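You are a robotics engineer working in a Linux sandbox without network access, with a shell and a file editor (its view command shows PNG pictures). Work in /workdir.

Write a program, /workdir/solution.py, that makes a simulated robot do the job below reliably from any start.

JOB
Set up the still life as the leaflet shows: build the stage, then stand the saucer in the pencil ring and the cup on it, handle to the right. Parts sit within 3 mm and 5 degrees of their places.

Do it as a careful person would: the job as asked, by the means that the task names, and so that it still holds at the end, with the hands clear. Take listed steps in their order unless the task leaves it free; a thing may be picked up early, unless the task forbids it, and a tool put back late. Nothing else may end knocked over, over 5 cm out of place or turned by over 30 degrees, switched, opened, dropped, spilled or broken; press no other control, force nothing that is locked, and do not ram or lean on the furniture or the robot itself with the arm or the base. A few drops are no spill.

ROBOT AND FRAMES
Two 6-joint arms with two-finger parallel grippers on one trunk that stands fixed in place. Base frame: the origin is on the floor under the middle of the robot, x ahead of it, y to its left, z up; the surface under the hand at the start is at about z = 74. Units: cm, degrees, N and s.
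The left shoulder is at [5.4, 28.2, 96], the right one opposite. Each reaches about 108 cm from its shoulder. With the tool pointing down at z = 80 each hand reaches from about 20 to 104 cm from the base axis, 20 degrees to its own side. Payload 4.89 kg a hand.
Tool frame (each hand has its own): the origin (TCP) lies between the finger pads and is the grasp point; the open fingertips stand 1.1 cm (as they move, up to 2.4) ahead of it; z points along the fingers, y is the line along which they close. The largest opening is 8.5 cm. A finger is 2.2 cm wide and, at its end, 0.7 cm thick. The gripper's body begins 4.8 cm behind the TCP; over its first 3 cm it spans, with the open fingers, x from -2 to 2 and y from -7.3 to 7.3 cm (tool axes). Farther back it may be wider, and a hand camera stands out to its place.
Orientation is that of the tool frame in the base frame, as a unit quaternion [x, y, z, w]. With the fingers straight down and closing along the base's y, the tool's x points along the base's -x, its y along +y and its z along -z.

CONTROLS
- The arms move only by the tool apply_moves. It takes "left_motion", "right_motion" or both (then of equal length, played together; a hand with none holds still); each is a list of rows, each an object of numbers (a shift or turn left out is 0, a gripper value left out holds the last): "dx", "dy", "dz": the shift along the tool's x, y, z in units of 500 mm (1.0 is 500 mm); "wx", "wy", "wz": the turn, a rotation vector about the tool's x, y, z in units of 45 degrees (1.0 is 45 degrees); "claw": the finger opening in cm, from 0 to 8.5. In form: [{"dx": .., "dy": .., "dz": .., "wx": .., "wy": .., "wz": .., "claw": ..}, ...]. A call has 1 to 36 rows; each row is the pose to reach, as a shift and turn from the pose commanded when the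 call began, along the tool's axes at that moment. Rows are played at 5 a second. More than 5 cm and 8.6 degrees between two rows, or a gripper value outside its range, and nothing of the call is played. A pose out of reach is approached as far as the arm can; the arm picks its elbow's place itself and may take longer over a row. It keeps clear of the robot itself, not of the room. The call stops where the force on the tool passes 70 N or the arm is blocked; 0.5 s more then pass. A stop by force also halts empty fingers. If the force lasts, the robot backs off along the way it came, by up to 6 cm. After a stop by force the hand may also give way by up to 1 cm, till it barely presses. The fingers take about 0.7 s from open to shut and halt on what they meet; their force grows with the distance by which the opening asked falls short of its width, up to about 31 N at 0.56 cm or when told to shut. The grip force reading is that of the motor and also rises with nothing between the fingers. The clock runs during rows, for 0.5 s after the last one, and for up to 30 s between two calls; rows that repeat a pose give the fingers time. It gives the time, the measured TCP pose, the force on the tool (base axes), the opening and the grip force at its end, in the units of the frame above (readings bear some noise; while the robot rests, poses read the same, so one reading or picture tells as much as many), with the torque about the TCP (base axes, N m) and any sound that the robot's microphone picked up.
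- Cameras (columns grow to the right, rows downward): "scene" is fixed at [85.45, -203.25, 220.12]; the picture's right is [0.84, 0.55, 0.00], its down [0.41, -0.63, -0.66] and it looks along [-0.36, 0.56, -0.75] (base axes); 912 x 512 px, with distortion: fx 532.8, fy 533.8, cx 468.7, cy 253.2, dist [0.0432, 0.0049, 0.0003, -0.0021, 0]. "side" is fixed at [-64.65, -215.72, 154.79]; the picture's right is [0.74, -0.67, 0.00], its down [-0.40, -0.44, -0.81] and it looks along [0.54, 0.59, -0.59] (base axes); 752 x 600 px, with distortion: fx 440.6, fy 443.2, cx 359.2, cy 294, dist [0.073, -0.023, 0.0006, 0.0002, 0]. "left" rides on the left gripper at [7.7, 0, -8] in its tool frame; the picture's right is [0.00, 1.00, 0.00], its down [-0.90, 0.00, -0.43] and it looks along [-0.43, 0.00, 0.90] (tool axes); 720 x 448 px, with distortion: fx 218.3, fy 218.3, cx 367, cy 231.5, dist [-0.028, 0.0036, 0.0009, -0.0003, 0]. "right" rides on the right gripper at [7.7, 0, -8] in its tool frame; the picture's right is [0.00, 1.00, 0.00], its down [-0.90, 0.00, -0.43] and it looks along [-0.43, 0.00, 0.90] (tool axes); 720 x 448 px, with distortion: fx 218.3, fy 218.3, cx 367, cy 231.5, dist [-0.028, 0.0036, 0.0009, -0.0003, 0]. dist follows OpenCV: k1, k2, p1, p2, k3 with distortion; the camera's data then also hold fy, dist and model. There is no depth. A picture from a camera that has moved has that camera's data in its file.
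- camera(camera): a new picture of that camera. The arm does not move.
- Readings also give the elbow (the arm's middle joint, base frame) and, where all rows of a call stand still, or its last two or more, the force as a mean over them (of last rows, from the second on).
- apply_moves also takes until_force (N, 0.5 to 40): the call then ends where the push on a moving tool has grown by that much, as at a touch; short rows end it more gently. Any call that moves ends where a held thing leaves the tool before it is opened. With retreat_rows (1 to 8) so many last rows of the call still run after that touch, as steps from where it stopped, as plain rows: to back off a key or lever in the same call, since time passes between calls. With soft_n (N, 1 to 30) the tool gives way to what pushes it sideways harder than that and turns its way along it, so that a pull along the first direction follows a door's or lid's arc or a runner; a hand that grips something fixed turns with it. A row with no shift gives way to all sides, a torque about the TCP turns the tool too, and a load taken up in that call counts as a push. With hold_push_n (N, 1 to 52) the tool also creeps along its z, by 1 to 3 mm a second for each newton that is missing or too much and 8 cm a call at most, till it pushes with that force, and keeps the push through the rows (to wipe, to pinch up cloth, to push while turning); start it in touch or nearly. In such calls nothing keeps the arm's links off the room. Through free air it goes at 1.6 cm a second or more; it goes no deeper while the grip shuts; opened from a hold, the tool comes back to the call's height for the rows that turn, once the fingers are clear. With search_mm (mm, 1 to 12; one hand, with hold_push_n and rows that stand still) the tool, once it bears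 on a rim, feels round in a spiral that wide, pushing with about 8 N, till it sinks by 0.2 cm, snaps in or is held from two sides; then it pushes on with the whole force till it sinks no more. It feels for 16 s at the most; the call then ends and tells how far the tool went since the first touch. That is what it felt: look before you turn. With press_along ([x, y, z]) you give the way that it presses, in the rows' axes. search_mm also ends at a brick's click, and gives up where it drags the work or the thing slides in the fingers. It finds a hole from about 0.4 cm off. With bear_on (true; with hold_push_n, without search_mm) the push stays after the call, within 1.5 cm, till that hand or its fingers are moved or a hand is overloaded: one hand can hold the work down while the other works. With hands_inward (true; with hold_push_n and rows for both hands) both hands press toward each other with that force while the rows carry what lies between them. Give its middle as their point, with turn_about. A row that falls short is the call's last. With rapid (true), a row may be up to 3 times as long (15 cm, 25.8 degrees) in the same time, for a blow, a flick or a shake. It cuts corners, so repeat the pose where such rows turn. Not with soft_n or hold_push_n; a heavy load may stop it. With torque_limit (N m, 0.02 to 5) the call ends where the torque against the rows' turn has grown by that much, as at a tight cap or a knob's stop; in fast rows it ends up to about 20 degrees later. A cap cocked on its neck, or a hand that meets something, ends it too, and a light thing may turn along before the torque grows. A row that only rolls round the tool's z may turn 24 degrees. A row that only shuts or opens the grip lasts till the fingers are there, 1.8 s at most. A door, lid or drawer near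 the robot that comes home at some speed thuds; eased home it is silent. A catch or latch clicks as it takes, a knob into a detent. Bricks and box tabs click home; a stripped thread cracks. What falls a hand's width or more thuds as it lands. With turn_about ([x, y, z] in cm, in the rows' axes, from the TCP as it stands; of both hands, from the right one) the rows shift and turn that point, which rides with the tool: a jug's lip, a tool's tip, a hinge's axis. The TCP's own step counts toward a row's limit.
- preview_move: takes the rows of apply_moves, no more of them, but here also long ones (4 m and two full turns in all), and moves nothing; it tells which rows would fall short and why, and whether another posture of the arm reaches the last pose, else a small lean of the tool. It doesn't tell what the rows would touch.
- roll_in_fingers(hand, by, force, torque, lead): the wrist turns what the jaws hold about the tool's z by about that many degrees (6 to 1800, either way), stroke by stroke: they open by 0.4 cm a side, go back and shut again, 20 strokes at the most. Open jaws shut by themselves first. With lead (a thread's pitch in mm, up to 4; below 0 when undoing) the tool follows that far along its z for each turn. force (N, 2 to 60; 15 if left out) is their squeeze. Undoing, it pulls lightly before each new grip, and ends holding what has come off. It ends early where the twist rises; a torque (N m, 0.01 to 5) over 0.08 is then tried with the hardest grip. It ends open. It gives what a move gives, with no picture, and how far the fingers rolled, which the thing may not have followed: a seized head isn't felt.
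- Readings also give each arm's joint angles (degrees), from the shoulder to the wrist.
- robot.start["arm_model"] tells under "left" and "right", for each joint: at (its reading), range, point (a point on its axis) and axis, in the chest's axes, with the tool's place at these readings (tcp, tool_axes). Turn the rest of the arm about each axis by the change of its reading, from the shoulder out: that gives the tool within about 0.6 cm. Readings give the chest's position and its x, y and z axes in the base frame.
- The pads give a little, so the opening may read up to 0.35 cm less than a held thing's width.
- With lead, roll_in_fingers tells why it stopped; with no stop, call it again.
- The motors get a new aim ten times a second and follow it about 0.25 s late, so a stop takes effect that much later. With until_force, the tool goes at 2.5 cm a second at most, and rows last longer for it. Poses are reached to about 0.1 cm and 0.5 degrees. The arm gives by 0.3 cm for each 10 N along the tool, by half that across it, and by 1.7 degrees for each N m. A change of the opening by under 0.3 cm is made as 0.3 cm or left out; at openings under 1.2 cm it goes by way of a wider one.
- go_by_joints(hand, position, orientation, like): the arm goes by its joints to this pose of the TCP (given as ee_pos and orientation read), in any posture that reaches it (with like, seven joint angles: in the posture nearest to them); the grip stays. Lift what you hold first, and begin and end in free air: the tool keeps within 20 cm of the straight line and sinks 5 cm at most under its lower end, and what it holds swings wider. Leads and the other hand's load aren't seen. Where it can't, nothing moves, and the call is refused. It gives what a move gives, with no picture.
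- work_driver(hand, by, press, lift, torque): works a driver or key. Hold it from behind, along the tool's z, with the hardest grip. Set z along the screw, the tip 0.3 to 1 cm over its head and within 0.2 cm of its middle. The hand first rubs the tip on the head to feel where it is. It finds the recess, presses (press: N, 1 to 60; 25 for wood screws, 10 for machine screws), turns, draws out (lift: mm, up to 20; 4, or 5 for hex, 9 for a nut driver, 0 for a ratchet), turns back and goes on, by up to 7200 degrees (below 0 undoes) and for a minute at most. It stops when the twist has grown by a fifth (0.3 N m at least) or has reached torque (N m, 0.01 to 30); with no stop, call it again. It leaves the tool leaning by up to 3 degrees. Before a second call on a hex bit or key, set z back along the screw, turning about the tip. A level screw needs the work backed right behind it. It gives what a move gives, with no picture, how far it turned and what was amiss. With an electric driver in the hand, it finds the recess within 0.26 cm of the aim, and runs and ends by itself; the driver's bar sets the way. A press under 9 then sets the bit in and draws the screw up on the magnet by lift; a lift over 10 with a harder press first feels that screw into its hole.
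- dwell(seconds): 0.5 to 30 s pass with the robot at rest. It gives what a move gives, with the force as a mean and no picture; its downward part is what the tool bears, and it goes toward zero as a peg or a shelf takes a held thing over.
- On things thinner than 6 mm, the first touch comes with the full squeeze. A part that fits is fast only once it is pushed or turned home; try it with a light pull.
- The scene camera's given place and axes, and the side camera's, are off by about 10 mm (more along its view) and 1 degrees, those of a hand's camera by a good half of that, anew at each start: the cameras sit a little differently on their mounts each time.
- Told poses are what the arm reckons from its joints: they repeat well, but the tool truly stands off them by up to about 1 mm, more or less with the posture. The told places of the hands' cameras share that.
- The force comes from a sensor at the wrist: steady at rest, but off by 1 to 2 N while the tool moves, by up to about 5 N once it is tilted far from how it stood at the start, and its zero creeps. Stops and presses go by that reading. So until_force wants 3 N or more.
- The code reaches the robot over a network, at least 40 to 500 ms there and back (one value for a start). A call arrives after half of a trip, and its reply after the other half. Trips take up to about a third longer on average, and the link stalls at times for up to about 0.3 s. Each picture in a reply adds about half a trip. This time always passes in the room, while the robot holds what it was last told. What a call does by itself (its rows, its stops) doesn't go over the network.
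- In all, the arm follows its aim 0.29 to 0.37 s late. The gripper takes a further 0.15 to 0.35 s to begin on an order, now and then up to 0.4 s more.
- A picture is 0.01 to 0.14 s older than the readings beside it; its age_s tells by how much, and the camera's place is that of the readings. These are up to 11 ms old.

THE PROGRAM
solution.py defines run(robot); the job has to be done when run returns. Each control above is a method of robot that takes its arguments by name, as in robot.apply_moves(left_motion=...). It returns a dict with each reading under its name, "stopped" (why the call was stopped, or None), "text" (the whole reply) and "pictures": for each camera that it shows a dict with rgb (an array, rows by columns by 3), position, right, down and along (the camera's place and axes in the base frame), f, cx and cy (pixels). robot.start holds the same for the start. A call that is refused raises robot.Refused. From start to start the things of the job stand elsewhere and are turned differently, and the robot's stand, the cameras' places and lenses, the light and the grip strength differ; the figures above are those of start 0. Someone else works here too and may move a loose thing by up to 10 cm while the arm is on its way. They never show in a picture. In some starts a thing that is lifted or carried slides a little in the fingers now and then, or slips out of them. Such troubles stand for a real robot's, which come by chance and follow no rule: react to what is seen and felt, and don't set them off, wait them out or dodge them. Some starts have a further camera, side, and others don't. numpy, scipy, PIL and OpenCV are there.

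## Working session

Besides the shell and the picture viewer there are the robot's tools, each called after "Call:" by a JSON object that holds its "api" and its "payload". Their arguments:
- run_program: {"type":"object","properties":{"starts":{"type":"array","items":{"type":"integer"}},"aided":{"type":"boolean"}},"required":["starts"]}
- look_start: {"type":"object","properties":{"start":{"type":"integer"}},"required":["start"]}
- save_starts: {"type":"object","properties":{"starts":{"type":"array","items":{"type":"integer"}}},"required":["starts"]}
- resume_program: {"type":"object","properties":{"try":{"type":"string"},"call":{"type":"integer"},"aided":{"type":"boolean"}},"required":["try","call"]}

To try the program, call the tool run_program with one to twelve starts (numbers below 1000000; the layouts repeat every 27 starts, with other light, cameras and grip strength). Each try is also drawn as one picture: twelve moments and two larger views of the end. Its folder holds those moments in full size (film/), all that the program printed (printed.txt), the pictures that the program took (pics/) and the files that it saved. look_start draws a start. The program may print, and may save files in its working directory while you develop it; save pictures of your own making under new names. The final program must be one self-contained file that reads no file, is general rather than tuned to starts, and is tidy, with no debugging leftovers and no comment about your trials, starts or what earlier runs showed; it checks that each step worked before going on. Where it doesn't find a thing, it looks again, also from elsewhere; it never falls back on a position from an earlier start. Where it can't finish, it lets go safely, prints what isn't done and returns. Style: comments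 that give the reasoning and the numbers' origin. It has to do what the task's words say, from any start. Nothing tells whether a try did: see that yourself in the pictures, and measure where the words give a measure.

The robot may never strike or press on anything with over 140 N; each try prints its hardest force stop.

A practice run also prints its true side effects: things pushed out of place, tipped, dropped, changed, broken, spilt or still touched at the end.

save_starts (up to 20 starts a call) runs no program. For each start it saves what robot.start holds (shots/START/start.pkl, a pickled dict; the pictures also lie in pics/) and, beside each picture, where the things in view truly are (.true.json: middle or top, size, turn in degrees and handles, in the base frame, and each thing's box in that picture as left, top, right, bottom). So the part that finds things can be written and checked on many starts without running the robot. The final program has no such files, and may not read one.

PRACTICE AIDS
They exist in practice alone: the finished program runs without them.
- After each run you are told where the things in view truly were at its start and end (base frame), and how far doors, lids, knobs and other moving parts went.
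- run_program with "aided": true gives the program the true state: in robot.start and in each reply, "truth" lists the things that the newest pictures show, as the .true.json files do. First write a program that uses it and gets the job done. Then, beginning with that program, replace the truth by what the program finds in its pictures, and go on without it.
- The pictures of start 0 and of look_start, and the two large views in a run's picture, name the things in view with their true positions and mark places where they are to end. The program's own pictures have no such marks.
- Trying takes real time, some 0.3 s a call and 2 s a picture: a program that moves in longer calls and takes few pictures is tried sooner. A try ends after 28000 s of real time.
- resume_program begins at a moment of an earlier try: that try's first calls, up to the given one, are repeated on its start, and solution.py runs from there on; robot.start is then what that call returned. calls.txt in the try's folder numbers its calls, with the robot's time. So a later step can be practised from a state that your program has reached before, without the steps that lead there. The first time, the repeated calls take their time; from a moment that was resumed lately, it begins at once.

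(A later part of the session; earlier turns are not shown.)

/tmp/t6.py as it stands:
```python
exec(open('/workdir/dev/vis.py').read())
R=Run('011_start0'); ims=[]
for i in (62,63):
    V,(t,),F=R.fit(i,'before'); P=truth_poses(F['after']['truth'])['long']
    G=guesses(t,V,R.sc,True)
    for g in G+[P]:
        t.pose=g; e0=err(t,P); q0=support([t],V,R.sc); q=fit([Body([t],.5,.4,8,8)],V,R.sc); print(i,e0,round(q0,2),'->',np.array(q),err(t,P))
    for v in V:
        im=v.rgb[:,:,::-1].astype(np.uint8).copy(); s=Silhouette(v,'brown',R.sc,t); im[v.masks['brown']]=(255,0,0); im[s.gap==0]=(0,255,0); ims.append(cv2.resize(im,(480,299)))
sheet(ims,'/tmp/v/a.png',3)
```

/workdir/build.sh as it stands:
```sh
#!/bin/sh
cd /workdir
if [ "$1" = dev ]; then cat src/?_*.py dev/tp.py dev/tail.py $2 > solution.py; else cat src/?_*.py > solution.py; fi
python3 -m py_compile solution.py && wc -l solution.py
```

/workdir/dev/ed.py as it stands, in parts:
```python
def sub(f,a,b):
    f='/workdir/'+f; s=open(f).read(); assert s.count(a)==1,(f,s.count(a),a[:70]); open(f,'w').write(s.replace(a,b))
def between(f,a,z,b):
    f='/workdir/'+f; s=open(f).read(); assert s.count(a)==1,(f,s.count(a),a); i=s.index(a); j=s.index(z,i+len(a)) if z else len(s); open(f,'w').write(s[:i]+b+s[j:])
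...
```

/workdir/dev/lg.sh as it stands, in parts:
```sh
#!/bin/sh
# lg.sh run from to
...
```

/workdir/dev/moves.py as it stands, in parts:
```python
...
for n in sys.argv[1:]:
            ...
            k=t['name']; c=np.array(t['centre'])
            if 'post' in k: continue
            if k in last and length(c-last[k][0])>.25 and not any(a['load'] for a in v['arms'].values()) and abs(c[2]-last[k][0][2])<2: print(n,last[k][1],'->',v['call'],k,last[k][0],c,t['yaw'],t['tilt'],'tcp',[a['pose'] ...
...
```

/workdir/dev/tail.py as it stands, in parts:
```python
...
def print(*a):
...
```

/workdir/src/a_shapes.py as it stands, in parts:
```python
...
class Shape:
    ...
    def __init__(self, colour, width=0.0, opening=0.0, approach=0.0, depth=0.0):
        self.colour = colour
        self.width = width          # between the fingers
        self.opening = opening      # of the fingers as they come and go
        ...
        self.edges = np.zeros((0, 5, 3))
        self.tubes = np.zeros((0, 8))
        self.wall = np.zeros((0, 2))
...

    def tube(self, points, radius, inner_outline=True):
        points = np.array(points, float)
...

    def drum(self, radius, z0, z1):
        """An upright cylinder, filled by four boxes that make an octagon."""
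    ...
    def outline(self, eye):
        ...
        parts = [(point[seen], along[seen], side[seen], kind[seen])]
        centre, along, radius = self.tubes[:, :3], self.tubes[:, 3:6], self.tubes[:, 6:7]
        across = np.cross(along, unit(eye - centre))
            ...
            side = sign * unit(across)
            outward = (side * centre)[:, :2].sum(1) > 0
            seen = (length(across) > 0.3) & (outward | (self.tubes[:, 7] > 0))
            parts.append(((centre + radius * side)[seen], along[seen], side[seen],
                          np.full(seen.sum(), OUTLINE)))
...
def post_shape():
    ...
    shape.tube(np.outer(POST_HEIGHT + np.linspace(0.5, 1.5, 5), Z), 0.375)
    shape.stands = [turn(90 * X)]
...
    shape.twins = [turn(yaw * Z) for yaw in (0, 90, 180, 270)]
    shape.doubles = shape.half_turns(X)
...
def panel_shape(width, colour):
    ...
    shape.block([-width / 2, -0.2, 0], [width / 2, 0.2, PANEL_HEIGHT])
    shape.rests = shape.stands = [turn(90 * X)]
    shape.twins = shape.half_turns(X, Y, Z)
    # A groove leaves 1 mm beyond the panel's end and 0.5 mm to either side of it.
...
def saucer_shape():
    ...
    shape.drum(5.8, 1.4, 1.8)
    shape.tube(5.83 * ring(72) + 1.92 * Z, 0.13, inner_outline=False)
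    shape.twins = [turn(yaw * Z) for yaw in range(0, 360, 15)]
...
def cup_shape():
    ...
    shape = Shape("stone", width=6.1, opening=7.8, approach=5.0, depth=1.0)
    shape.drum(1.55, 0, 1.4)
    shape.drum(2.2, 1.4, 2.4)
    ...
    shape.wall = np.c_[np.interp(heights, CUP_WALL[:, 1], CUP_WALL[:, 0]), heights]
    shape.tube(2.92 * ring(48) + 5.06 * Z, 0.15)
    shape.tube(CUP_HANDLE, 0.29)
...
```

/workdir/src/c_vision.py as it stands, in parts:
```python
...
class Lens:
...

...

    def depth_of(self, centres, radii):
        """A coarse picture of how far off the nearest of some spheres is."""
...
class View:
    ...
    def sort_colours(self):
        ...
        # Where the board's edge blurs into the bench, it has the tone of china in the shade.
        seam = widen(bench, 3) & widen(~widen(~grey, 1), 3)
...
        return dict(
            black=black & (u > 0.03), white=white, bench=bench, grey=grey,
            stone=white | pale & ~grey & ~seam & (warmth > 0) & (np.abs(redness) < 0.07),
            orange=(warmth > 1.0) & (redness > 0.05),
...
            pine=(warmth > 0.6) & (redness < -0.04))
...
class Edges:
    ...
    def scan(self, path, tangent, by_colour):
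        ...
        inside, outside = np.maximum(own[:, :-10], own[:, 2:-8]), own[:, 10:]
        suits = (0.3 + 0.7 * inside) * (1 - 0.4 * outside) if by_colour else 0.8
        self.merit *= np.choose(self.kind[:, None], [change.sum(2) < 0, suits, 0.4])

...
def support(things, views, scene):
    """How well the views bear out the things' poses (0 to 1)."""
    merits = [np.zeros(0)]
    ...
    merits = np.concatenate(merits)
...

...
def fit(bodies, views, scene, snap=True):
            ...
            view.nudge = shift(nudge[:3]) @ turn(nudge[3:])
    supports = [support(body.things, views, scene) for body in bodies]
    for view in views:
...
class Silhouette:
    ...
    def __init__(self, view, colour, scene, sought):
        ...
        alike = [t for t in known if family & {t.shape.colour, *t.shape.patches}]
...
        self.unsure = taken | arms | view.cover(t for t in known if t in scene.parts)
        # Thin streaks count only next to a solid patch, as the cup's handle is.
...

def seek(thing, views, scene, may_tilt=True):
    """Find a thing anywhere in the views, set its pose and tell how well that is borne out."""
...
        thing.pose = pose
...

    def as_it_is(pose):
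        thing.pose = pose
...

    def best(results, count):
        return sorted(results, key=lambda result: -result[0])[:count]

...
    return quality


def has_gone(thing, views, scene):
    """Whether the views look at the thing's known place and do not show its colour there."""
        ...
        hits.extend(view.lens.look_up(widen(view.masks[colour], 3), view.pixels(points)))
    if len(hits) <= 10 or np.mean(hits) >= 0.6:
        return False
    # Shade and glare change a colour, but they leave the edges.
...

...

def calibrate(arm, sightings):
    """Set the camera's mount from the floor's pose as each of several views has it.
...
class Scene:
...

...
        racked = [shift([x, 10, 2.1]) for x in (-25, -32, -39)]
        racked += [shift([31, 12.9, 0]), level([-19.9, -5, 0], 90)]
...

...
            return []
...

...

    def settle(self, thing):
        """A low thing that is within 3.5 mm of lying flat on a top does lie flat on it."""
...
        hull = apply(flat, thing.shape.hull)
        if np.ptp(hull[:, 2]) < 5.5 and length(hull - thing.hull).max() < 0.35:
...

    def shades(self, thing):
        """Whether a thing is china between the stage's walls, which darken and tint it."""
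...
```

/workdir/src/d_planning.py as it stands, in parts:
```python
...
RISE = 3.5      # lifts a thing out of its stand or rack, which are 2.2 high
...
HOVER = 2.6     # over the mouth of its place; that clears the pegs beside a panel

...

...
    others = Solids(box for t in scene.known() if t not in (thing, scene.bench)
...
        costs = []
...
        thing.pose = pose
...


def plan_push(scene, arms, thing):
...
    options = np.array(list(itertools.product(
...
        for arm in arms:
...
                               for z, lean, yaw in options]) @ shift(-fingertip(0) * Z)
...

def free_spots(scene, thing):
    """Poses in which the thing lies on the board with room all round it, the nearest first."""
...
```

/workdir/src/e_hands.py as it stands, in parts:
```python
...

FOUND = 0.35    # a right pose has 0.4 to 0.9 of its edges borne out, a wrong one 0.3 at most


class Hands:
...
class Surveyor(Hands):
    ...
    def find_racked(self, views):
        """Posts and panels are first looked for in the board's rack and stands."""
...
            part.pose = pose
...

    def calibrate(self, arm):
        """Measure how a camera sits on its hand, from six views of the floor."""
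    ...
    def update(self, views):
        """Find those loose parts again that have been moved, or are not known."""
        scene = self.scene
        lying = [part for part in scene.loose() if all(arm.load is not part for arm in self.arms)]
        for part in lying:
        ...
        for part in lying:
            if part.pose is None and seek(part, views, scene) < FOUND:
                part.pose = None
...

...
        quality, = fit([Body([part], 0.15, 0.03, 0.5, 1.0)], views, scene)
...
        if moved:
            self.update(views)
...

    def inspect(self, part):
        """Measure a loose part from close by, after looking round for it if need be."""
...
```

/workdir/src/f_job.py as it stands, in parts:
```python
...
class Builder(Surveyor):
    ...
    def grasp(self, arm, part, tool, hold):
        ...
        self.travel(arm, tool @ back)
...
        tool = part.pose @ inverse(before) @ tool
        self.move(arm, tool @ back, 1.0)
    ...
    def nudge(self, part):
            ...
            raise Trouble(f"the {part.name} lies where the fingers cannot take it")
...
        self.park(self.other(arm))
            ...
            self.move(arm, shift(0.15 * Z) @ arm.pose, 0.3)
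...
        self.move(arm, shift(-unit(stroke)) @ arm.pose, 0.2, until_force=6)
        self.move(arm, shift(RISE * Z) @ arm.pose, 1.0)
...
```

```bash
cd /workdir; python3 - <<'EOF'
exec(open('/workdir/dev/ed.py').read())
sub(A,"""    shape.rests = shape.stands = [turn(90 * X)]
    shape.twins = [turn(yaw * Z) for yaw in (0, 90""","""    shape.stands = [turn(90 * X)]
    shape.rests += shape.stands
    shape.twins = [turn(yaw * Z) for yaw in (0, 90""")
sub(C,"""        seam = widen""","""        seam = widen""")
sub(C,"""        return dict(
            black=black""","""        # A rail's shaded side has the warm tone that the bench throws on it.
        ruddy = (warmth <= 1.0) & (redness > -0.025) | (light < -1.0) & (redness < 0.05)
        return dict(
            black=black""")
sub(C,"brown=(warmth > 0.22) & (warmth <= 1.0) & (redness > -0.025) & (light < 0.05) & ~black,","brown=ruddy & (warmth > 0.22) & (light < 0.05) & ~black,")
sub(C,"""    return merits.sum() / (len(merits) + 5), len(merits)""","""    # A few points can match by chance, so they count for less.
    return merits.sum() / (len(merits) + 20)""")
sub(C,'''poses (0 to 1), and on how many edge points."""''','''poses (0 to 1)."""''')
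sub(C,"return support([thing], views, scene)[0] < 0.5","return support([thing], views, scene) < 0.5")
sub(C,"[support(body.things, views, scene)[0] for","[support(body.things, views, scene) for")
sub(C,"""        taken = view.cover(alike) | ~view.cover([scene.bench])
        arms = np.isfinite(view.arm_depth).repeat(4, 0).repeat(4, 1)[:len(taken), :taken.shape[1]]
""","""        beside = ~scene.on_bench(view.meet(view.lens.coarse_rays, BENCH_Z), margin=-3)
        taken = view.cover(alike) | view.lens.enlarge(beside)
        arms = view.lens.enlarge(np.isfinite(view.arm_depth))
""")
sub(C,"""    def depth_of(self""","""    def enlarge(self, coarse):
        return coarse.repeat(4, 0).repeat(4, 1)[:self.size[1], :self.size[0]]

    def depth_of(self""")
between(C,"def seek(thing, views, scene, may_tilt=True):","def has_gone",'''def seek(thing, views, scene, may_tilt=True):
    """Find a thing anywhere in the views, set its pose and tell how well that is borne out."""
    def fitted(pose, doubt=1.0):
        thing.pose = pose
        body = Body([thing], *doubt * np.array([0.5, 0.4, 8 * may_tilt, 8]))
        return fit([body], views, scene)[0], thing.pose

    def as_it_is(pose):
        thing.pose = pose
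        return support([thing], views, scene), pose

    def best(results, count):
        return sorted(results, key=lambda result: -result[0])[:count]

    likely = scene.haunts(thing) + ([] if thing.pose is None else [thing.pose])
    results = [fitted(pose) for pose in guesses(thing, views, scene, may_tilt)]
    results += [fitted(pose, 0.5) for pose in likely]
    # A fit can settle on a pose that is end for end, and then leans a little to make up for it.
    for _, pose in best(results, 3):
        for variant in (pose, scene.laid_flat(thing.shape, pose)):
            doubles = best((as_it_is(variant @ double) for double in thing.shape.doubles), 2)
            results += [fitted(double, 0.4) for _, double in doubles]
    (quality, thing.pose), = best(results + [(0.0, None)], 1)
    return quality


''')
between(C,"    def settle(self, thing):","    def shades",'''    def racks(self):
        """Where the board holds the posts and the panels ready."""
        racked = [shift([x, 10, 2.1]) for x in (-25, -32, -39)]
        racked += [shift([31, 12.9, 0]), level([-19.9, -5, 0], 90)]
        return dict(zip(self.parts, self.board.pose @ np.array(racked)))

    def haunts(self, thing):
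        """The free places that could hold a part up off the ground: its rack and its seats."""
        if thing not in self.parts or self.floor.pose is None:
            return []
        alike = self.posts if thing in self.posts else [thing]
        poses = [pose for part, pose in self.racks().items() if part in alike]
        poses += [self.floor.pose @ seat for seat in self.seats(thing)]
        taken = [part.at for part in alike if part is not thing and part.pose is not None]
        return [pose for pose in poses if all(length(place(pose) - at) > 2 for at in taken)]

    def laid_flat(self, shape, pose):
        """The pose, tipped over its lowest point onto a face and put on the nearest top."""
        axes, hull = np.vstack([pose[:3, :3].T, -pose[:3, :3].T]), apply(pose, shape.hull)
        flat = turn(swing(axes[axes[:, 2].argmax()], Z), hull[hull[:, 2].argmin()]) @ pose
        tops = self.board.at[2] + np.array([-BOARD_HEIGHT, 0, FLOOR_HEIGHT])
        return shift(min(tops - apply(flat, shape.hull)[:, 2].min(), key=abs) * Z) @ flat

    def settle(self, thing):
        """A low thing that is within 3.5 mm of lying flat on a top does lie flat on it."""
        flat = self.laid_flat(thing.shape, thing.pose)
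        hull = apply(flat, thing.shape.hull)
        if np.ptp(hull[:, 2]) < 5.5 and length(hull - thing.hull).max() < 0.35:
            thing.pose = flat

''')
between(E,"""        scene = self.scene
        racked =""","    def calibrate","""        racks = self.scene.racks()
        for part, pose in racks.items():
            part.pose = pose
        for part in racks:
            fit([Body([part], 0.4, 0.1, 2, 1.5, centre=part.at)], views, self.scene)

""")
between(D,"def plan_push(scene, arms, thing):","def free_spots",'''def useful_pushes(scene, arms, thing):
    """Level shifts after which the fingers can take a thing, each with its cost."""
    pose, pushes = thing.pose, []
    lying = pose if thing is scene.cup else scene.laid_flat(thing.shape, pose)
    hull = apply(lying, thing.shape.hull)
    on_board = bool(hull[:, 2].min() > scene.board.at[2] - 0.4)
    others = Solids(box for t in scene.known() if t not in (thing, scene.bench)
                    for box in t.boxes()[on_board and t is scene.board:])
    # A thing with straight sides is pushed squarely on one of them.
    for angle in range(0, 360, 45 if thing in (scene.saucer, scene.cup) else 90):
        side = max(lying[:3, :3].T * [1, 1, 0], key=length)
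        shifts = np.outer(np.arange(0, 10.1, 0.5), unit(apply(turn(angle * Z), side)))
        room = others.distance(hull + shifts[:, None]).min(1)
        free = np.minimum.accumulate(room) > min(room[0], 0.5) - 0.05
        costs = []
        for by in shifts[free & scene.on_bench(thing.middle + shifts, margin=5)]:
            thing.pose = shift(by) @ lying
            picks = np.concatenate([ways_to_pick(scene, arm, thing)[2] for arm in arms])
            costs.append(picks.min(initial=np.inf) + length(by))
        thing.pose = pose
        # It has to do as well if the thing ends 0.5 cm short or beyond.
        costs = [max(costs[i - 1:i + 2]) for i in range(1, len(costs) - 1)]
        if costs and np.isfinite(min(costs)):
            pushes.append((min(costs), shifts[1 + np.argmin(costs)]))
    return sorted(pushes, key=lambda push: push[0])


def plan_push(scene, arms, thing):
    """A stroke of the shut fingers for such a shift, or None: arm, first tool pose, stroke."""
    hand, solids = hand_spheres(0), solids_of([thing])
    low, high = thing.hull[:, 2].min(), thing.hull[:, 2].max()
    options = np.array(list(itertools.product(
        np.arange(low + 0.15, min(high - 0.1, low + 2), 0.1), range(0, 46, 3), (-90, 90))))
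    for _, by in useful_pushes(scene, arms, thing):
        way, heading, strokes = unit(by), np.degrees(np.arctan2(by[1], by[0])), []
        rear = thing.middle + way * (((thing.hull - thing.middle) @ way).min() - 0.7)
        for arm in arms:
            # The fingers lean away from the shoulder as far as the reach asks.
            outward = unit((rear - arm.base)[:2])
            starts = np.array([tool_pose([*rear[:2], z], heading + yaw, lean * outward)
                               for z, lean, yaw in options]) @ shift(-fingertip(0) * Z)
            for _ in range(6):
                gap = (solids.distance(carried(starts, hand[:, :3])) - hand[:, 3]).min(1)
                starts[:, :3, 3] -= np.outer(RUN_UP - gap, way)
            room, stroke = Room(scene, arm, without=[thing]), by + RUN_UP * way
            cost = (room.strain(starts, 0, up=RISE) + room.strain(shift(stroke) @ starts, 0, up=RISE)
                    + options[:, :2] @ [10, 0.2])
            strokes.append((cost.min(), arm, starts[cost.argmin()], stroke))
        cost, *plan = min(strokes, key=lambda stroke: stroke[0])
        if np.isfinite(cost):
            return plan
    return None


''')
sub(D,"HOVER = 2.6 ","RUN_UP = 0.5    # fingers that are to push a thing come down this far from it\nHOVER = 2.6 ")
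sub(F,"arm, start, end = plan","arm, start, stroke = plan")
between(F,"        first, stroke = arm.pose","        self.move(arm, shift(-unit(stroke))","""        first = place(arm.pose)
        self.move(arm, shift(stroke) @ arm.pose, 0.3, until_force=6)
        part.pose = shift(place(arm.pose) - first - RUN_UP * unit(stroke)) @ part.pose
""")
between(F,"""        views = [self.view(arm)]
        quality, = fit""","        tool = part.pose @ inverse(before)","""        self.glance(arm, part)
""")
sub(E,"""    def inspect(self, part):""",'''    def glance(self, arm, part):
        """Make sure from close by that a part has not been moved, and touch up its pose."""
        scene, before, views = self.scene, part.pose, [self.view(arm)]
        moved = has_gone(part, views, scene)
        quality, = fit([Body([part], 0.15, 0.03, 0.5, 1.0)], views, scene)
        # A post or a panel shows little of itself from right above.
        refined = part.pose if quality > FOUND else before
        if np.ptp(part.hull[:, 2]) < 14 and seek(part, views, scene) > max(quality + 0.2, 0.5):
            moved |= pose_error(part.pose, before, part.shape)[0] > 1
        if moved:
            self.update(views)
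            raise Trouble(f"the {part.name} has been moved")
        part.pose = refined

    def inspect(self, part):''')
sub('/../tmp/t6.py','support([t],V,R.sc)[0]','support([t],V,R.sc)')
EOF
./build.sh dev; cat > dev/reseek.py <<'E'
# replay all seeks of runs
exec(open('/workdir/dev/vis.py').read())
for d in sorted(sum((glob.glob('/workdir/runs/'+a+'*') for a in sys.argv[1:]),[])):
    R=Run(os.path.basename(d)); o=[]; t0=time.process_time()
    for i,F in enumerate(R.L['fits']):
        k=F['bodies'][0][0][0]
        if F['bodies'][0][1] is not None or k=='floor': continue
        V,(t,),F=R.fit(i,'before'); P={}; TL={}
        for c in F['views']: P.update(truth_poses(R.V[c]['truth'] or [])); TL.update(truth_tilts(R.V[c]['truth'] or []))
        q=seek(t,V,R.sc); c=[p for n,p in P.items() if n[:4]==k[:4]]; s=f'{i}{k[:2]} {q:.2f}'
        if c and t.pose is not None:
            e=err(t,min(c,key=lambda p:length(place(p)-t.at)))
            if length(e[:3])>.6 or (abs(tilt_of(t.pose)-TL[k])>8 if TL.get(k,0)>8 else length(e[3:])>8): s+=f' BAD {length(e[:3]):.1f} {length(e[3:]):.0f} n{len(V)}'
        o.append(s)
    print(os.path.basename(d),'; '.join(o),round(time.process_time()-t0))
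E
python3 dev/reseek.py 011
```

```text
2115 solution.py
011_start0 25lo 0.67; 26sh 0.76; 27sa 0.87; 28cu 0.55; 61lo 0.74; 62lo 0.78; 63lo 0.81; 71lo 0.67; 80sh 0.77; 89sa 0.72; 95cu 0.48 40
011_start1 25lo 0.76; 26sh 0.74; 27sa 0.87; 28cu 0.59; 61lo 0.74; 70sh 0.76; 79sa 0.81; 85cu 0.62 28
011_start10 25lo 0.49 BAD 0.7 79 n4; 26sh 0.62 BAD 0.1 180 n4; 27sa 0.86; 28cu 0.55; 61lo 0.68; 70sh 0.63; 79sa 0.82; 85cu 0.55 29
011_start14 25lo 0.82; 26sh 0.74; 27sa 0.88; 28cu 0.53; 61lo 0.78; 63lo 0.55 BAD 4.7 98 n1; 64lo 0.77; 65lo 0.75; 66lo 0.82; 67cu 0.24 BAD 5.2 126 n3; 68lo 0.76; 69cu 0.23 BAD 1.2 124 n3 43
011_start3 25lo 0.72; 26sh 0.71; 27sa 0.87; 28cu 0.28 BAD 1.5 102 n4; 31po 0.18 BAD 0.4 8 n1; 32po 0.58; 33po 0.10 BAD 9.8 180 n3; 34po 0.57; 35po 0.66; 36po 0.58; 37po 0.47 BAD 0.1 178 n3; 38po 0.57; 39po 0.24 BAD 1.5 1 n3 34
011_start8 25lo 0.78; 26sh 0.73; 27sa 0.88; 28cu 0.57; 31po 0.16; 32po 0.61; 33po 0.11 BAD 2.6 11 n2; 34po 0.62; 35po 0.32; 36po 0.60; 37po 0.16 BAD 12.1 93 n2; 38po 0.61; 39po 0.51 BAD 0.2 9 n2 31
```

```bash
cd /workdir; cat > /tmp/t7.py <<'E'
exec(open('/workdir/dev/vis.py').read())
ims=[]
for run,i,j in (('011_start3',28,28),('011_start14',67,28)):
    R=Run(run); V,(t,),F=R.fit(i); t.pose=R.L['fits'][j]['after']['poses']['cup']
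    print(support([t],V,R.sc),has_gone(t,V,R.sc),fit([Body([t],.3,.3,5,5)],V,R.sc),has_gone(t,V,R.sc))
    for v in V:
        ims.append(overlay(v,[t],R.sc,6,True,240)); rgb=v.rgb.copy(); v.rgb[v.masks['stone']]=(0,0,255); ims.append(overlay(v,[t],R.sc,6,True,240)); v.rgb=rgb
sheet(ims,'/tmp/v/a.png',6)
E
python3 /tmp/t7.py
```

```text
0.3564540521703186 False [np.float64(0.36643237744858154)] False
0.260789101384959 True [np.float64(0.3304199505079679)] True
```

View /tmp/v/a.png

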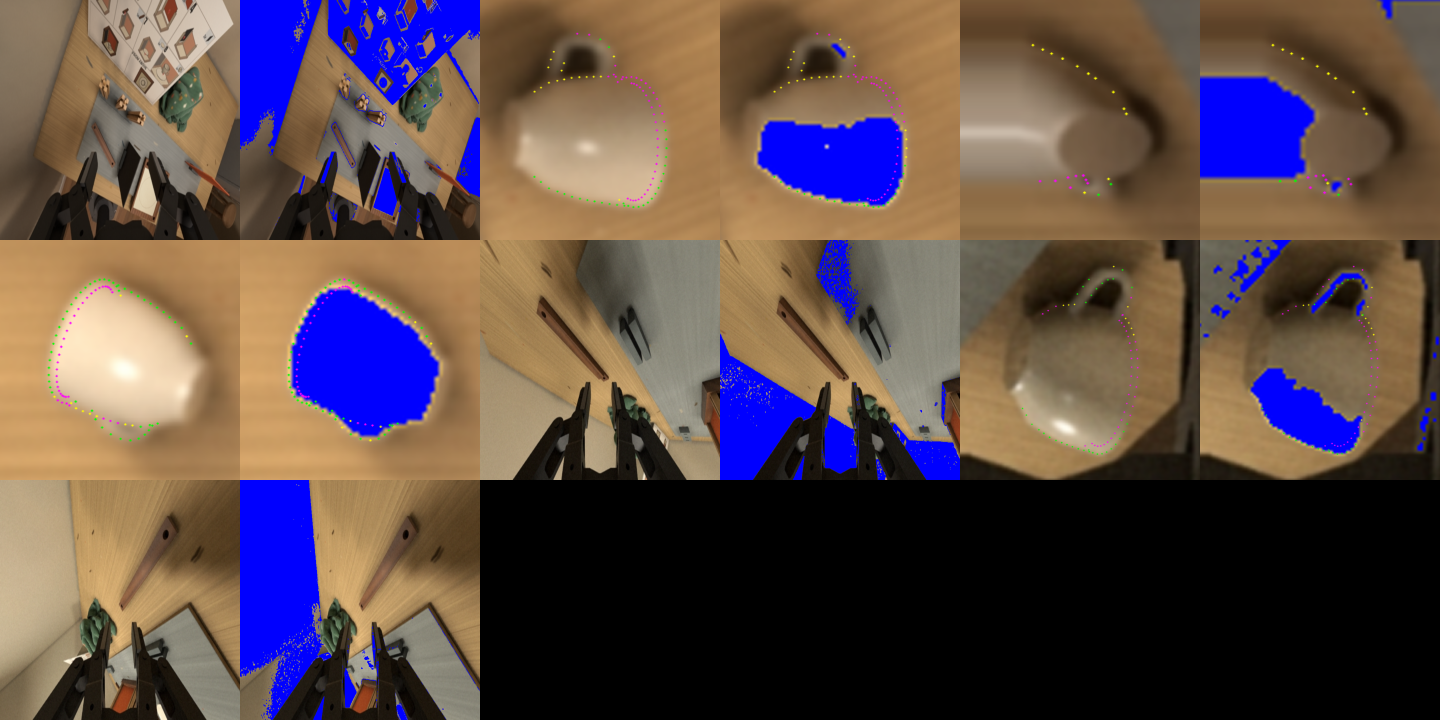

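```bash
cd /workdir; python3 - <<'EOF'
exec(open('/workdir/dev/ed.py').read())
sub(A,"self.tubes = np.zeros((0, 8))","self.tubes = np.zeros((0, 10))")
between(A,"    def tube(self, points","    def drum",'''    def tube(self, points, radius, root=ORIGIN):
        """A round rod. A rim has no outline toward its root, the wall that it tops."""
        points = np.array(points, float)
        rows = np.c_[points, unit(np.gradient(points, axis=0, edge_order=2)),
                     np.broadcast_to(root, points.shape), np.full(len(points), radius)]
        self.tubes = np.vstack([self.tubes, rows])

''')
sub(A,"centre, along, radius = self.tubes[:, :3], self.tubes[:, 3:6], self.tubes[:, 6:7]","centre, along, root, radius = np.split(self.tubes, [3, 6, 9], 1)")
sub(A,"""            outward = (side * centre)[:, :2].sum(1) > 0
            seen = (length(across) > 0.3) & (outward | (self.tubes[:, 7] > 0))
""","""            seen = (length(across) > 0.3) & ((side * root).sum(1) < 0.3)
""")
sub(A,"0.13, inner_outline=False)","0.13, root=-unit(ring(72) + 0.6 * Z))")
sub(A,"shape.tube(2.92 * ring(48) + 5.06 * Z, 0.15)","shape.tube(2.94 * ring(48) + 5.1 * Z, 0.15, root=-Z)\n    shape.tube(1.45 * ring(20) + 0.12 * Z, 0.12, root=unit(Z - ring(20)))")
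sub(A,"shape.drum(1.55, 0, 1.4)","shape.drum(1.4, 0.1, 1.4)")
sub(A,"""        self.width = width ""","""        self.trust = 0.7            # how surely it shows that colour
        self.width = width """)
sub(A,"""    shape.drum(1.4, 0.1, 1.4)""","""    shape.trust = 0.3   # its glaze takes on the colour of what it stands on
    shape.drum(1.4, 0.1, 1.4)""")
sub(C,"suits = (0.3 + 0.7 * inside) * (1 - 0.4 * outside) if by_colour else 0.8","suits = (1 - self.thing.shape.trust * (1 - inside)) * (1 - 0.4 * outside)")
sub(C,"[change.sum(2) < 0, suits, 0.4])","[\n            change.sum(2) < 0, suits if by_colour else 0.8, 0.4])")
sub(C,"np.mean(hits) >= 0.6:","np.mean(hits) >= shape.trust - 0.1:")
sub(C,"""        return sorted(results, key=lambda result: -result[0])[:count]

    likely""","""        return sorted(results, key=lambda result: -result[0])[:count]

    likely""")
sub(C,"""        return fit([body], views, scene)[0], thing.pose""","""        # Other things being equal, it is not upside down.
        return fit([body], views, scene)[0] - 0.05 * (thing.pose[2, 2] < -0.7), thing.pose""")
sub(E,"if part.pose is None and seek(part, views, scene) < FOUND:","if part.pose is None and seek(part, views, scene) < LIKELY:")
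sub(E,"0.3 at most\n","0.3 at most\nLIKELY = 0.25   # enough to keep clear of a place, and to have a closer look at it\n")
EOF
./build.sh dev; sed -i 's/if F\[.bodies.\]\[0\]\[1\] is not None or k==.floor.: continue/if F["bodies"][0][1] is not None or k=="floor" or k[:2] not in os.environ.get("K",k): continue/' dev/reseek.py; K=cu,sa python3 dev/reseek.py 011
```

```text
2121 solution.py
011_start0 27sa 0.87; 28cu 0.60; 89sa 0.69; 95cu 0.53 17
011_start1 27sa 0.78; 28cu 0.63; 79sa 0.81; 85cu 0.64 16
011_start10 27sa 0.86; 28cu 0.59; 79sa 0.78; 85cu 0.59 16
011_start14 27sa 0.85; 28cu 0.64; 67cu 0.31 BAD 4.9 120 n3; 69cu 0.23 BAD 3.1 156 n3 16
011_start3 27sa 0.85; 28cu 0.47 BAD 1.3 124 n4 8
011_start8 27sa 0.86; 28cu 0.58 7
```

Call:
{"api": "run_program", "payload": {"starts": [3,8,14,19,21,12], "aided": true}}

```text
start 3: the program ran to its end; ended at 1061 s after 416 calls; force stops 0; side effects: none; picture: runs/012_start3/film.png
truly, at the start (base frame, cm): stage floor middle [71.6, -1.5, 76.2], turned -177.0 degrees; grooved post middle [91.6, 39.6, 84.9], turned -91.0 degrees; grooved post middle [91.5, 32.6, 84.9], turned -91.0 degrees; grooved post middle [91.4, 25.6, 84.9], turned -91.0 degrees; orange back panel middle [93.3, -30.4, 82.6], turned -91.0 degrees; black side panel middle [76.3, 20.6, 82.6], turned -1.0 degrees; long cap rail middle [69.9, -33.4, 75.9], turned -5.0 degrees; short cap rail middle [76.1, 33.1, 75.9], turned -27.0 degrees; small saucer middle [72.0, -20.2, 76.2], turned -100.0 degrees; small coffee cup middle [70.3, -48.5, 76.1], turned -33.0 degrees
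truly, at the end (base frame, cm): stage floor middle [74.7, 2.0, 76.2], turned -91.0 degrees; grooved post middle [82.3, -8.0, 84.9], turned -91.0 degrees; grooved post middle [82.7, 11.6, 84.9], turned -91.0 degrees; grooved post middle [67.1, 11.9, 84.9], turned -1.0 degrees; orange back panel middle [82.5, 1.7, 84.6], turned -91.0 degrees; black side panel middle [75.0, 11.8, 84.6], turned -2.0 degrees; long cap rail middle [82.5, 1.8, 92.9], turned -91.0 degrees; short cap rail middle [74.9, 11.8, 92.9], turned -91.0 degrees; small saucer middle [73.5, 1.4, 78.2], turned -99.0 degrees; small coffee cup middle [73.6, 0.3, 80.2], turned -89.0 degrees
[50] trouble: the post has been moved
[64] trouble: the post has been moved
[180] trouble: the orange back panel has been moved
[293] trouble: the short cap rail has been moved
[360] restage cup
[363] trouble: the cup has been moved
[375] restage cup
[416] the still life is set up
calls 416 pics 124 cpu 70

start 8: the program ran to its end; ended at 1116 s after 509 calls; force stops 0; side effects: none; picture: runs/012_start8/film.png
truly, at the start (base frame, cm): stage floor middle [71.8, 7.0, 76.2], turned 166.0 degrees; grooved post middle [91.1, 40.0, 84.9], turned -89.0 degrees; grooved post middle [91.2, 33.0, 84.9], turned -89.0 degrees; grooved post middle [91.3, 26.0, 84.9], turned -89.0 degrees; orange back panel middle [94.8, -29.9, 82.6], turned -89.0 degrees; black side panel middle [76.4, 20.6, 82.6], turned 1.0 degrees; long cap rail middle [87.5, -29.0, 75.9], turned -89.0 degrees; short cap rail middle [98.7, 34.3, 75.3], turned 5.0 degrees; small saucer middle [76.5, -18.7, 76.2], turned -44.0 degrees; small coffee cup middle [70.2, -38.1, 77.8], turned -105.0 degrees
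truly, at the end (base frame, cm): stage floor middle [73.9, 2.7, 76.2], turned -90.0 degrees; grooved post middle [81.7, -7.2, 84.9], turned -90.0 degrees; grooved post middle [81.8, 12.4, 84.9], turned -90.0 degrees; grooved post middle [66.2, 12.5, 84.9], turned 0.0 degrees; orange back panel middle [81.7, 2.5, 84.6], turned -90.0 degrees; black side panel middle [74.0, 12.4, 84.6], turned -1.0 degrees; long cap rail middle [81.7, 2.6, 92.9], turned -90.0 degrees; short cap rail middle [73.9, 12.5, 92.9], turned -90.0 degrees; small saucer middle [72.7, 2.1, 78.2], turned -51.0 degrees; small coffee cup middle [72.7, 1.0, 80.2], turned -90.0 degrees
[232] trouble: the long cap rail has slipped out of the fingers
[278] restage short cap rail
[278] nudge short cap rail
[344] trouble: the saucer is not in its place
[372] trouble: the saucer is not in its place
[406] trouble: the saucer is not in its place
[439] trouble: the saucer is not in its place
[509] the still life is set up
calls 509 pics 142 cpu 68

start 14: the program ran to its end; ended at 837 s after 351 calls; force stops 0; side effects: none; picture: runs/012_start14/film.png
truly, at the start (base frame, cm): stage floor middle [74.8, -1.3, 76.2], turned 72.0 degrees; grooved post middle [88.6, 39.0, 84.9], turned -88.0 degrees; grooved post middle [88.8, 32.0, 84.9], turned -88.0 degrees; grooved post middle [89.1, 25.0, 84.9], turned -88.0 degrees; orange back panel middle [93.4, -30.9, 82.6], turned -88.0 degrees; black side panel middle [74.2, 19.3, 82.6], turned 2.0 degrees; long cap rail middle [101.9, -27.7, 74.7], turned -85.0 degrees; short cap rail middle [70.0, 31.8, 75.9], turned 125.0 degrees; small saucer middle [73.4, -23.0, 76.2], turned -88.0 degrees; small coffee cup middle [79.9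, -47.8, 76.1], turned 4.0 degrees
truly, at the end (base frame, cm): stage floor middle [74.3, -0.4, 76.2], turned -89.0 degrees; grooved post middle [66.3, 9.2, 84.9], turned -88.0 degrees; grooved post middle [81.9, 9.6, 84.9], turned -89.0 degrees; grooved post middle [82.3, -10.1, 84.9], turned 91.0 degrees; orange back panel middle [82.0, -0.3, 84.6], turned -89.0 degrees; black side panel middle [74.1, 9.4, 84.6], turned 1.0 degrees; long cap rail middle [82.1, -0.3, 92.9], turned -89.0 degrees; short cap rail middle [74.0, 9.4, 92.9], turned -89.0 degrees; small saucer middle [73.1, -0.9, 78.2], turned -94.0 degrees; small coffee cup middle [73.0, -2.2, 80.2], turned -88.0 degrees
[306] restage cup
[351] the still life is set up
calls 351 pics 101 cpu 51

start 19: the program ran to its end; ended at 1210 s after 456 calls; force stops 0; side effects: none; picture: runs/012_start19/film.png
truly, at the start (base frame, cm): stage floor middle [85.4, -1.7, 76.2], turned 20.0 degrees; grooved post middle [94.8, 35.0, 84.9], turned -95.0 degrees; grooved post middle [94.2, 28.0, 84.9], turned -95.0 degrees; grooved post middle [93.5, 21.0, 84.9], turned -95.0 degrees; orange back panel middle [91.2, -35.0, 82.6], turned -95.0 degrees; black side panel middle [78.1, 17.1, 82.6], turned -5.0 degrees; long cap rail middle [96.1, -31.7, 75.2], turned -95.0 degrees; short cap rail middle [76.3, 27.5, 75.9], turned -122.0 degrees; small saucer middle [70.7, -24.5, 76.2], turned 17.0 degrees; small coffee cup middle [77.5, -44.3, 77.8], turned -143.0 degrees
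truly, at the end (base frame, cm): stage floor middle [77.4, -3.0, 76.2], turned -95.0 degrees; grooved post middle [70.5, 7.5, 84.9], turned -95.0 degrees; grooved post middle [86.0, 6.1, 84.9], turned -95.0 degrees; grooved post middle [84.3, -13.4, 84.9], turned 176.0 degrees; orange back panel middle [85.1, -3.7, 84.6], turned -95.0 degrees; black side panel middle [78.3, 6.8, 84.6], turned -5.0 degrees; long cap rail middle [85.1, -3.6, 92.9], turned -95.0 degrees; short cap rail middle [78.2, 6.8, 92.9], turned -95.0 degrees; small saucer middle [76.1, -3.4, 78.2], turned 24.0 degrees; small coffee cup middle [77.5, -44.3, 77.8], turned -143.0 degrees
[164] trouble: the orange back panel has been moved
[241] restage long cap rail
[241] nudge long cap rail
[338] trouble: the saucer is not in its place
[368] trouble: the saucer is not in its place
[396] trouble: the saucer is not in its place
[425] trouble: the saucer is not in its place
[454] trouble: the saucer is not in its place
[456] not in place: saucer, cup
calls 456 pics 133 cpu 57

start 21: the program ran to its end; ended at 814 s after 359 calls; force stops 0; side effects: none; picture: runs/012_start21/film.png
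truly, at the start (base frame, cm): stage floor middle [78.8, 6.3, 76.2], turned 168.0 degrees; grooved post middle [92.4, 45.3, 84.9], turned -92.0 degrees; grooved post middle [92.2, 38.3, 84.9], turned -92.0 degrees; grooved post middle [92.0, 31.3, 84.9], turned -92.0 degrees; orange back panel middle [93.1, -24.8, 82.6], turned -92.0 degrees; black side panel middle [76.8, 26.5, 82.6], turned -2.0 degrees; long cap rail middle [100.1, -31.7, 74.7], turned 102.0 degrees; short cap rail middle [73.3, 43.3, 75.9], turned -122.0 degrees; small saucer middle [75.5, -14.0, 76.2], turned 75.0 degrees; small coffee cup middle [76.6, -42.1, 77.6], turned 11.0 degrees
truly, at the end (base frame, cm): stage floor middle [74.2, 7.8, 76.2], turned -90.0 degrees; grooved post middle [81.9, -2.1, 84.9], turned -91.0 degrees; grooved post middle [82.1, 17.6, 84.9], turned -90.0 degrees; grooved post middle [66.5, 17.7, 84.9], turned 0.0 degrees; orange back panel middle [82.0, 7.8, 84.6], turned -90.0 degrees; black side panel middle [74.3, 17.6, 84.6], turned -1.0 degrees; long cap rail middle [82.0, 7.7, 92.9], turned -90.0 degrees; short cap rail middle [74.3, 17.7, 92.9], turned -90.0 degrees; small saucer middle [73.1, 7.3, 78.2], turned 82.0 degrees; small coffee cup middle [73.1, 6.2, 80.2], turned -90.0 degrees
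[319] restage cup
[359] the still life is set up
calls 359 pics 101 cpu 49

start 12: the program ran to its end; ended at 274 s after 112 calls; force stops 0; side effects: none; picture: runs/012_start12/film.png
truly, at the start (base frame, cm): stage floor middle [73.0, -6.1, 76.2], turned 98.0 degrees; grooved post middle [92.0, 35.0, 84.9], turned -90.0 degrees; grooved post middle [92.0, 28.0, 84.9], turned -90.0 degrees; grooved post middle [92.0, 21.0, 84.9], turned -90.0 degrees; orange back panel middle [94.8, -35.0, 82.6], turned -90.0 degrees; black side panel middle [77.0, 15.7, 82.6], turned 0.0 degrees; long cap rail middle [82.2, -31.8, 75.9], turned 98.0 degrees; short cap rail middle [73.2, 26.0, 75.9], turned 135.0 degrees; small saucer middle [65.0, -29.0, 75.9], turned 174.0 degrees; small coffee cup middle [68.5, -49.3, 76.3], turned 161.0 degrees; still life work board middle [82.0, -4.0, 75.7], turned -90.0 degrees
truly, at the end (base frame, cm): stage floor middle [76.5, -3.1, 76.2], turned -91.0 degrees; grooved post middle [93.4, 33.2, 84.9], turned -91.0 degrees; grooved post middle [93.3, 26.2, 84.9], turned -91.0 degrees; grooved post middle [84.1, -13.0, 84.9], turned 88.0 degrees; orange back panel middle [95.2, -36.8, 82.6], turned -91.0 degrees; black side panel middle [78.1, 14.0, 82.6], turned -1.0 degrees; long cap rail middle [82.6, -33.4, 75.9], turned 97.0 degrees; short cap rail middle [74.4, 24.5, 75.9], turned 134.0 degrees; small saucer middle [65.0, -29.9, 75.8], turned 162.0 degrees; small coffee cup middle [67.9, -50.5, 76.1], turned 145.0 degrees
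[94] trouble: the post has been moved
[107] trouble: the post has been moved
[111] trouble: the left arm stopped on its way: it fell short
[112] giving up: the left arm stopped on its way: it fell short
[112] not in place: post, post, orange back panel, black side panel, long cap rail, short cap rail, saucer, cup
calls 112 pics 38 cpu 20
```

```bash
cd /workdir; dev/lg.sh 012_start12 66 112 135 | grep -v " 4 4.0\| 4 0 "; echo; dev/lg.sh 012_start19 330 338 160; grep "saucer is .*mm" runs/012_start{8,19}/dev.txt | cut -d' ' -f7,10 | tr '\n' ';'; echo; dev/lg.sh 012_start8 229 245 130; python3 dev/slid.py 012
```

```text
68 fit#34 [67, 68] [0.76 0.55] floor err [0.07 0.04 0.01] [ 0. 0. -0.4] post0 err [ 0.09 -0. -0.05] [ 0.1 0.1 -0.9]
68 PRINT the post is 0.7 mm and 0.5 degrees from its place
68 === turn floor
68 grasp right [64. 2.59 90.55] z [-0. 0. -1.] x [-0.12 0.99 0. ] skew 0
72 fit#35 [72] [0.62] post0 err [ 0.08 0.02 -0.06] [ 0.1 0.1 -0.8]
74 r 16 uf8 [64.04 2.61 90.57] F [0. 0.2 0.9] T [-0.03 0.01 0.01] gap 4.04 
86 fit#36 [84, 86] [0.82 0.48] floor err [ 0.11 -0.05 0. ] [ 0. -0. -0.] post0 err [ 0.03 -0.1 -0.07] [ 0. -0.4 -0.1]
86 === mount post
91 fit#37 [89, 91] [0.65] post1 err [0.06 0.08 0.01] [ 0.2 -0. 0.1]
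91 grasp left [92.06 28.22 90.6 ] z [ 0. -0.26 -0.97] x [ 0. -0.97 0.26] skew 0
94 fit#38 [94] [0.15] post1 err [0.05 0.14 0.01] [ 0.3 -0.1 0.1]
94 seek#39 post [94] 0.16 post1 err [ 0.12 0.13 -0.09] [ 0. -0.6 -0.1]
94 PRINT trouble: the post has been moved
95 === mount post
99 seek#40 post [98, 99] 0.54 post1 err [ 0.06 0.19 -0.52] [ 0.2 -1. 3.6]
104 fit#41 [102, 104] [0.63] post1 err [ 0.02 0.17 -0.5 ] [0.1 0.1 2.5]
104 grasp left [92.02 28.32 90.09] z [ 0.01 -0.26 -0.97] x [ 0.04 -0.97 0.26] skew 0
107 fit#42 [107] [0.14] post1 err [-0. 0.2 -0.49] [0.1 0.1 2.4]
107 seek#43 post [107] 0.28 post1 err [-0. -1.64 -1.73] [-12.4 0.8 1.9]
107 PRINT trouble: the post has been moved
108 === mount post
111 PRINT trouble: the left arm stopped on its way: it fell short
112 PRINT giving up: the left arm stopped on its way: it fell short
112 PRINT not in place: post, post, orange back panel, black side panel, long cap rail, short cap rail, saucer, cup

332 fit#90 [328, 331, 332] [0.68] floor err [0.02 0.03 0.07] [-0. 0. 0.1]
332 fit#91 [328, 331, 332] [0.57] saucer err [ 0.08 -0.08 -0.03] [-0.5 0.9 1.1]
332 fit#92 [328, 331, 332] [0.57 0.76 0.64 0.44 0.65] saucer err [ 0.04 -0.07 -0.04] [-0.5 0.9 1.1] floor err [0.02 0.02 0.08] [-0. 0. 0.1]
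333 aligned [0.03 0.01 0.05] at [76.13 -3.37 78. ]
334 r 13 uf3 [69.01 -2.75 79.7 ] F [ 2. -2.8 0.8] T [0.09 0.34 0.32] gap 0.4 stopped in row 12 (right hand): the force on the tool change
335 r 4 1.4 [69.01 -2.75 79.7 ] F [ 1.8 -2.7 0.6] T [0.11 0.33 0.3 ] gap 1.4 
338 fit#93 [337, 338] [0.68 0.47] floor err [-0. 0.02 0.09] [-0. 0. 0.1] saucer err [-0.06 0.02 -0.06] [ 0.7 -1. 1.1]
338 PRINT the saucer is 2.2 mm and 1.2 degrees from its place
338 PRINT trouble: the saucer is not in its place
2.4 0.9;2.8 0.6;2.1 0.7;2.6 1.1;1.3 0.5;2.2 1.2;2.5 1.2;2.8 1.1;2.5 1.2;2.3 0.9;
229 r 9 uf8 [ 87.53 -29.64 78.13] F [ 0.3 -0.3 0.5] T [0.05 0.02 0.01] gap 3.48 
230 r 4 0 [ 87.54 -29.64 78.15] F [ 0.6 -0.2 0.5] T [0.03 0.05 0.02] gap 2.41 
231 r 9 uf30 [ 87.51 -29.63 81.65] F [ 0.8 -0.2 -1. ] T [0.07 0.1 0. ] gap 2.41 
232 r 22 [ 87.25 -24.18 88.48] F [0.6 0.1 0. ] T [0. 0.08 0.01] gap 0.0 stopped in row 4 (right hand): the held thing left the too
232 PRINT trouble: the long cap rail has slipped out of the fingers
233 === mount long cap rail
237 seek#64 long cap rail [236, 237] 0.81 long err [-0.14 -0.06 0.27] [1.1 2.3 0.6]
245 seek#65 long cap rail [240, 242, 245] 0.77 long err [0.03 0.03 0.11] [ 0. -0.6 0.1]
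245 grasp right [ 87.47 -26.99 78.13] z [-0.01 0.26 -0.97] x [ 0.04 -0.97 -0.26] skew 0
012_start12 
012_start14 226 long [ 0.  -0.1  0.5] [-14.  -0.   3.]; 292 saucer [0.  0.3 0.2] [-0.  1. -1.]
012_start19 448 saucer [-0.1  0.2  0.2] [ 0. -1.  1.]
012_start21 239 long [-0.1  0.1  0.3] [ 9.  0. -1.]
012_start3 346 saucer [-0.   0.4  0.3] [ 0. -0. -1.]; 408 cup [0.  0.  0.2] [-2.  1. -3.]
012_start8 305 short [ 0.  -0.   0.6] [-9. -1.  2.]
```

```bash
cd /workdir; sed -i "s/if 'post' in k: continue/if 'post' in k or 'easel' in k: continue/" dev/moves.py; python3 dev/moves.py 012_start3 012_start19 012_start14 | cut -c1-150; tail -6 runs/012_start12/calls.txt; ls runs/012_start12/film | tail -4; python3 - <<'E'
import cv2,glob,numpy as np
f=sorted(glob.glob('/workdir/runs/012_start12/film/*'))[-2:]
cv2.imwrite('/tmp/v/a.png',np.hstack([cv2.resize(i,(int(i.shape[1]*420/i.shape[0]),420)) for i in map(cv2.imread,f)]))
E
```

```text
012_start3 100 -> 112 stage floor [71.6 -1.5 76.2] [74.7  2.  76.2] -91.0 0 tcp [array([65.,  7., 98.]), array([ 62., -38., 112.])]
012_start3 289 -> 293 short cap rail [76.1 33.1 75.9] [83.4 33.5 75.9] -28.0 0 tcp [array([76., 33., 81.]), array([ 62., -38., 112.])]
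012_start3 378 -> 388 small coffee cup [ 70.3 -48.5  76.1] [ 73.7 -34.5  77.8] 19.0 0 tcp [array([ 62.,  38., 112.]), array([ 74., -30.,  85.])]
012_start19 70 -> 82 stage floor [85.4 -1.7 76.2] [79.1 -3.3 76.2] -73.0 0 tcp [array([81.,  0., 92.]), array([ 62., -38., 112.])]
012_start19 89 -> 100 stage floor [79.1 -3.3 76.2] [77.4 -3.  76.2] -95.0 0 tcp [array([ 62.,  38., 112.]), array([ 80., -13.,  94.])]
012_start19 241 -> 249 long cap rail [ 96.1 -31.7  75.2] [ 96.3 -38.6  74.7] -91.0 0 tcp [array([ 62.,  38., 112.]), array([ 98., -34.,  85.])]
012_start14 70 -> 82 stage floor [74.8 -1.3 76.2] [74.3 -0.4 76.2] -89.0 0 tcp [array([75., -5., 95.]), array([ 62., -38., 112.])]
012_start14 309 -> 319 small coffee cup [ 79.9 -47.8  76.1] [ 73.1 -36.5  77.8] 17.0 0 tcp [array([ 62.,  38., 112.]), array([ 72., -34.,  86.])]
107 257.2 s camera
108 261.9 s apply_moves
109 264.9 s apply_moves
110 265.1 s camera
111 269.4 s apply_moves
112 273.4 s apply_moves
08_161s.png
09_200s.png
10_238s.png
11_274s.png
```

View /tmp/v/a.png

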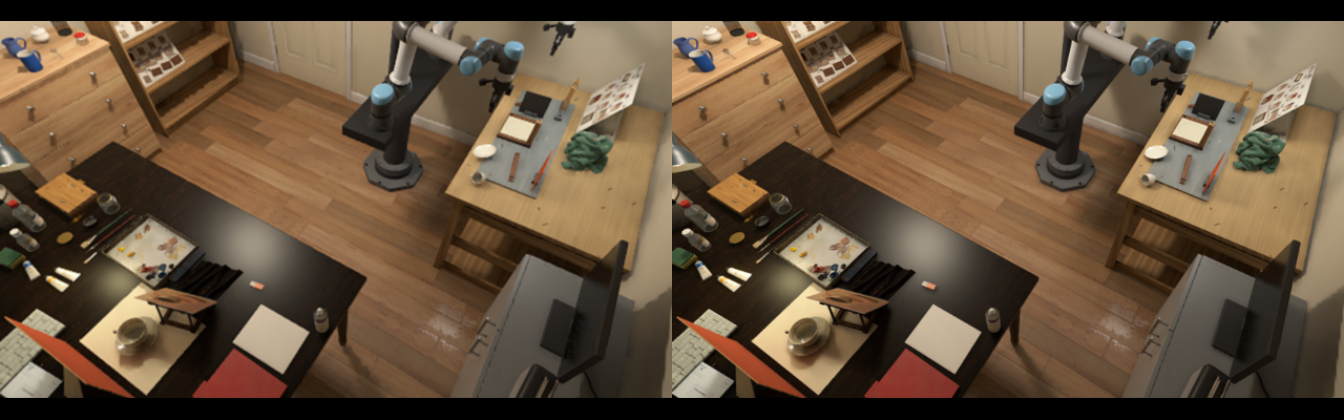

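```bash
cd /workdir; cat > solution.py <<'E'
def run(robot):
    print('\n'.join(l for l in robot.start['text'].splitlines() if 'right_' not in l and 'chest' not in l)[:900])
E
python3 - <<'E'
exec(open('/workdir/dev/vis.py').read())
R=Run('012_start12')
for c in (104,107,110):
    p=R.V[c]['arms']['left']['pose']; q=R.arms['left'].posture(p[None]); print(c,p[:3,3],p[:3,2],p[:3,0],{k:q[k].round() for k in('stretch','pitch','slant','roll')},[t['centre'] for t in R.V[c]['truth'] if 'black' in t['name'] or 'post' in t['name']])
E
```

```text
104 [90.99 18.99 97.77] [ 0.21  0.52 -0.83] [ 0.23 -0.85 -0.47] {'stretch': array([79.]), 'pitch': array([93.]), 'slant': array([34.]), 'roll': array([114.])} [[92.0, 35.0, 84.9], [92.0, 28.0, 84.9], [83.5, -11.4, 84.9], [77.0, 15.7, 82.6]]
107 [92.02 30.14 96.88] [ 0.01 -0.26 -0.97] [ 0.05 -0.96  0.26] {'stretch': array([79.]), 'pitch': array([88.]), 'slant': array([-15.]), 'roll': array([87.])} [[92.0, 35.0, 84.9], [92.0, 28.0, 84.9], [83.5, -11.4, 84.9], [77.0, 15.7, 82.6]]
110 [ 87.15  39.08 101.34] [ 0.06  0.24 -0.97] [-1.    0.   -0.06] {'stretch': array([75.]), 'pitch': array([97.]), 'slant': array([14.]), 'roll': array([-4.])} [[92.0, 35.0, 84.9], [92.0, 28.0, 84.9], [83.5, -11.4, 84.9], [77.0, 15.7, 82.6]]
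```

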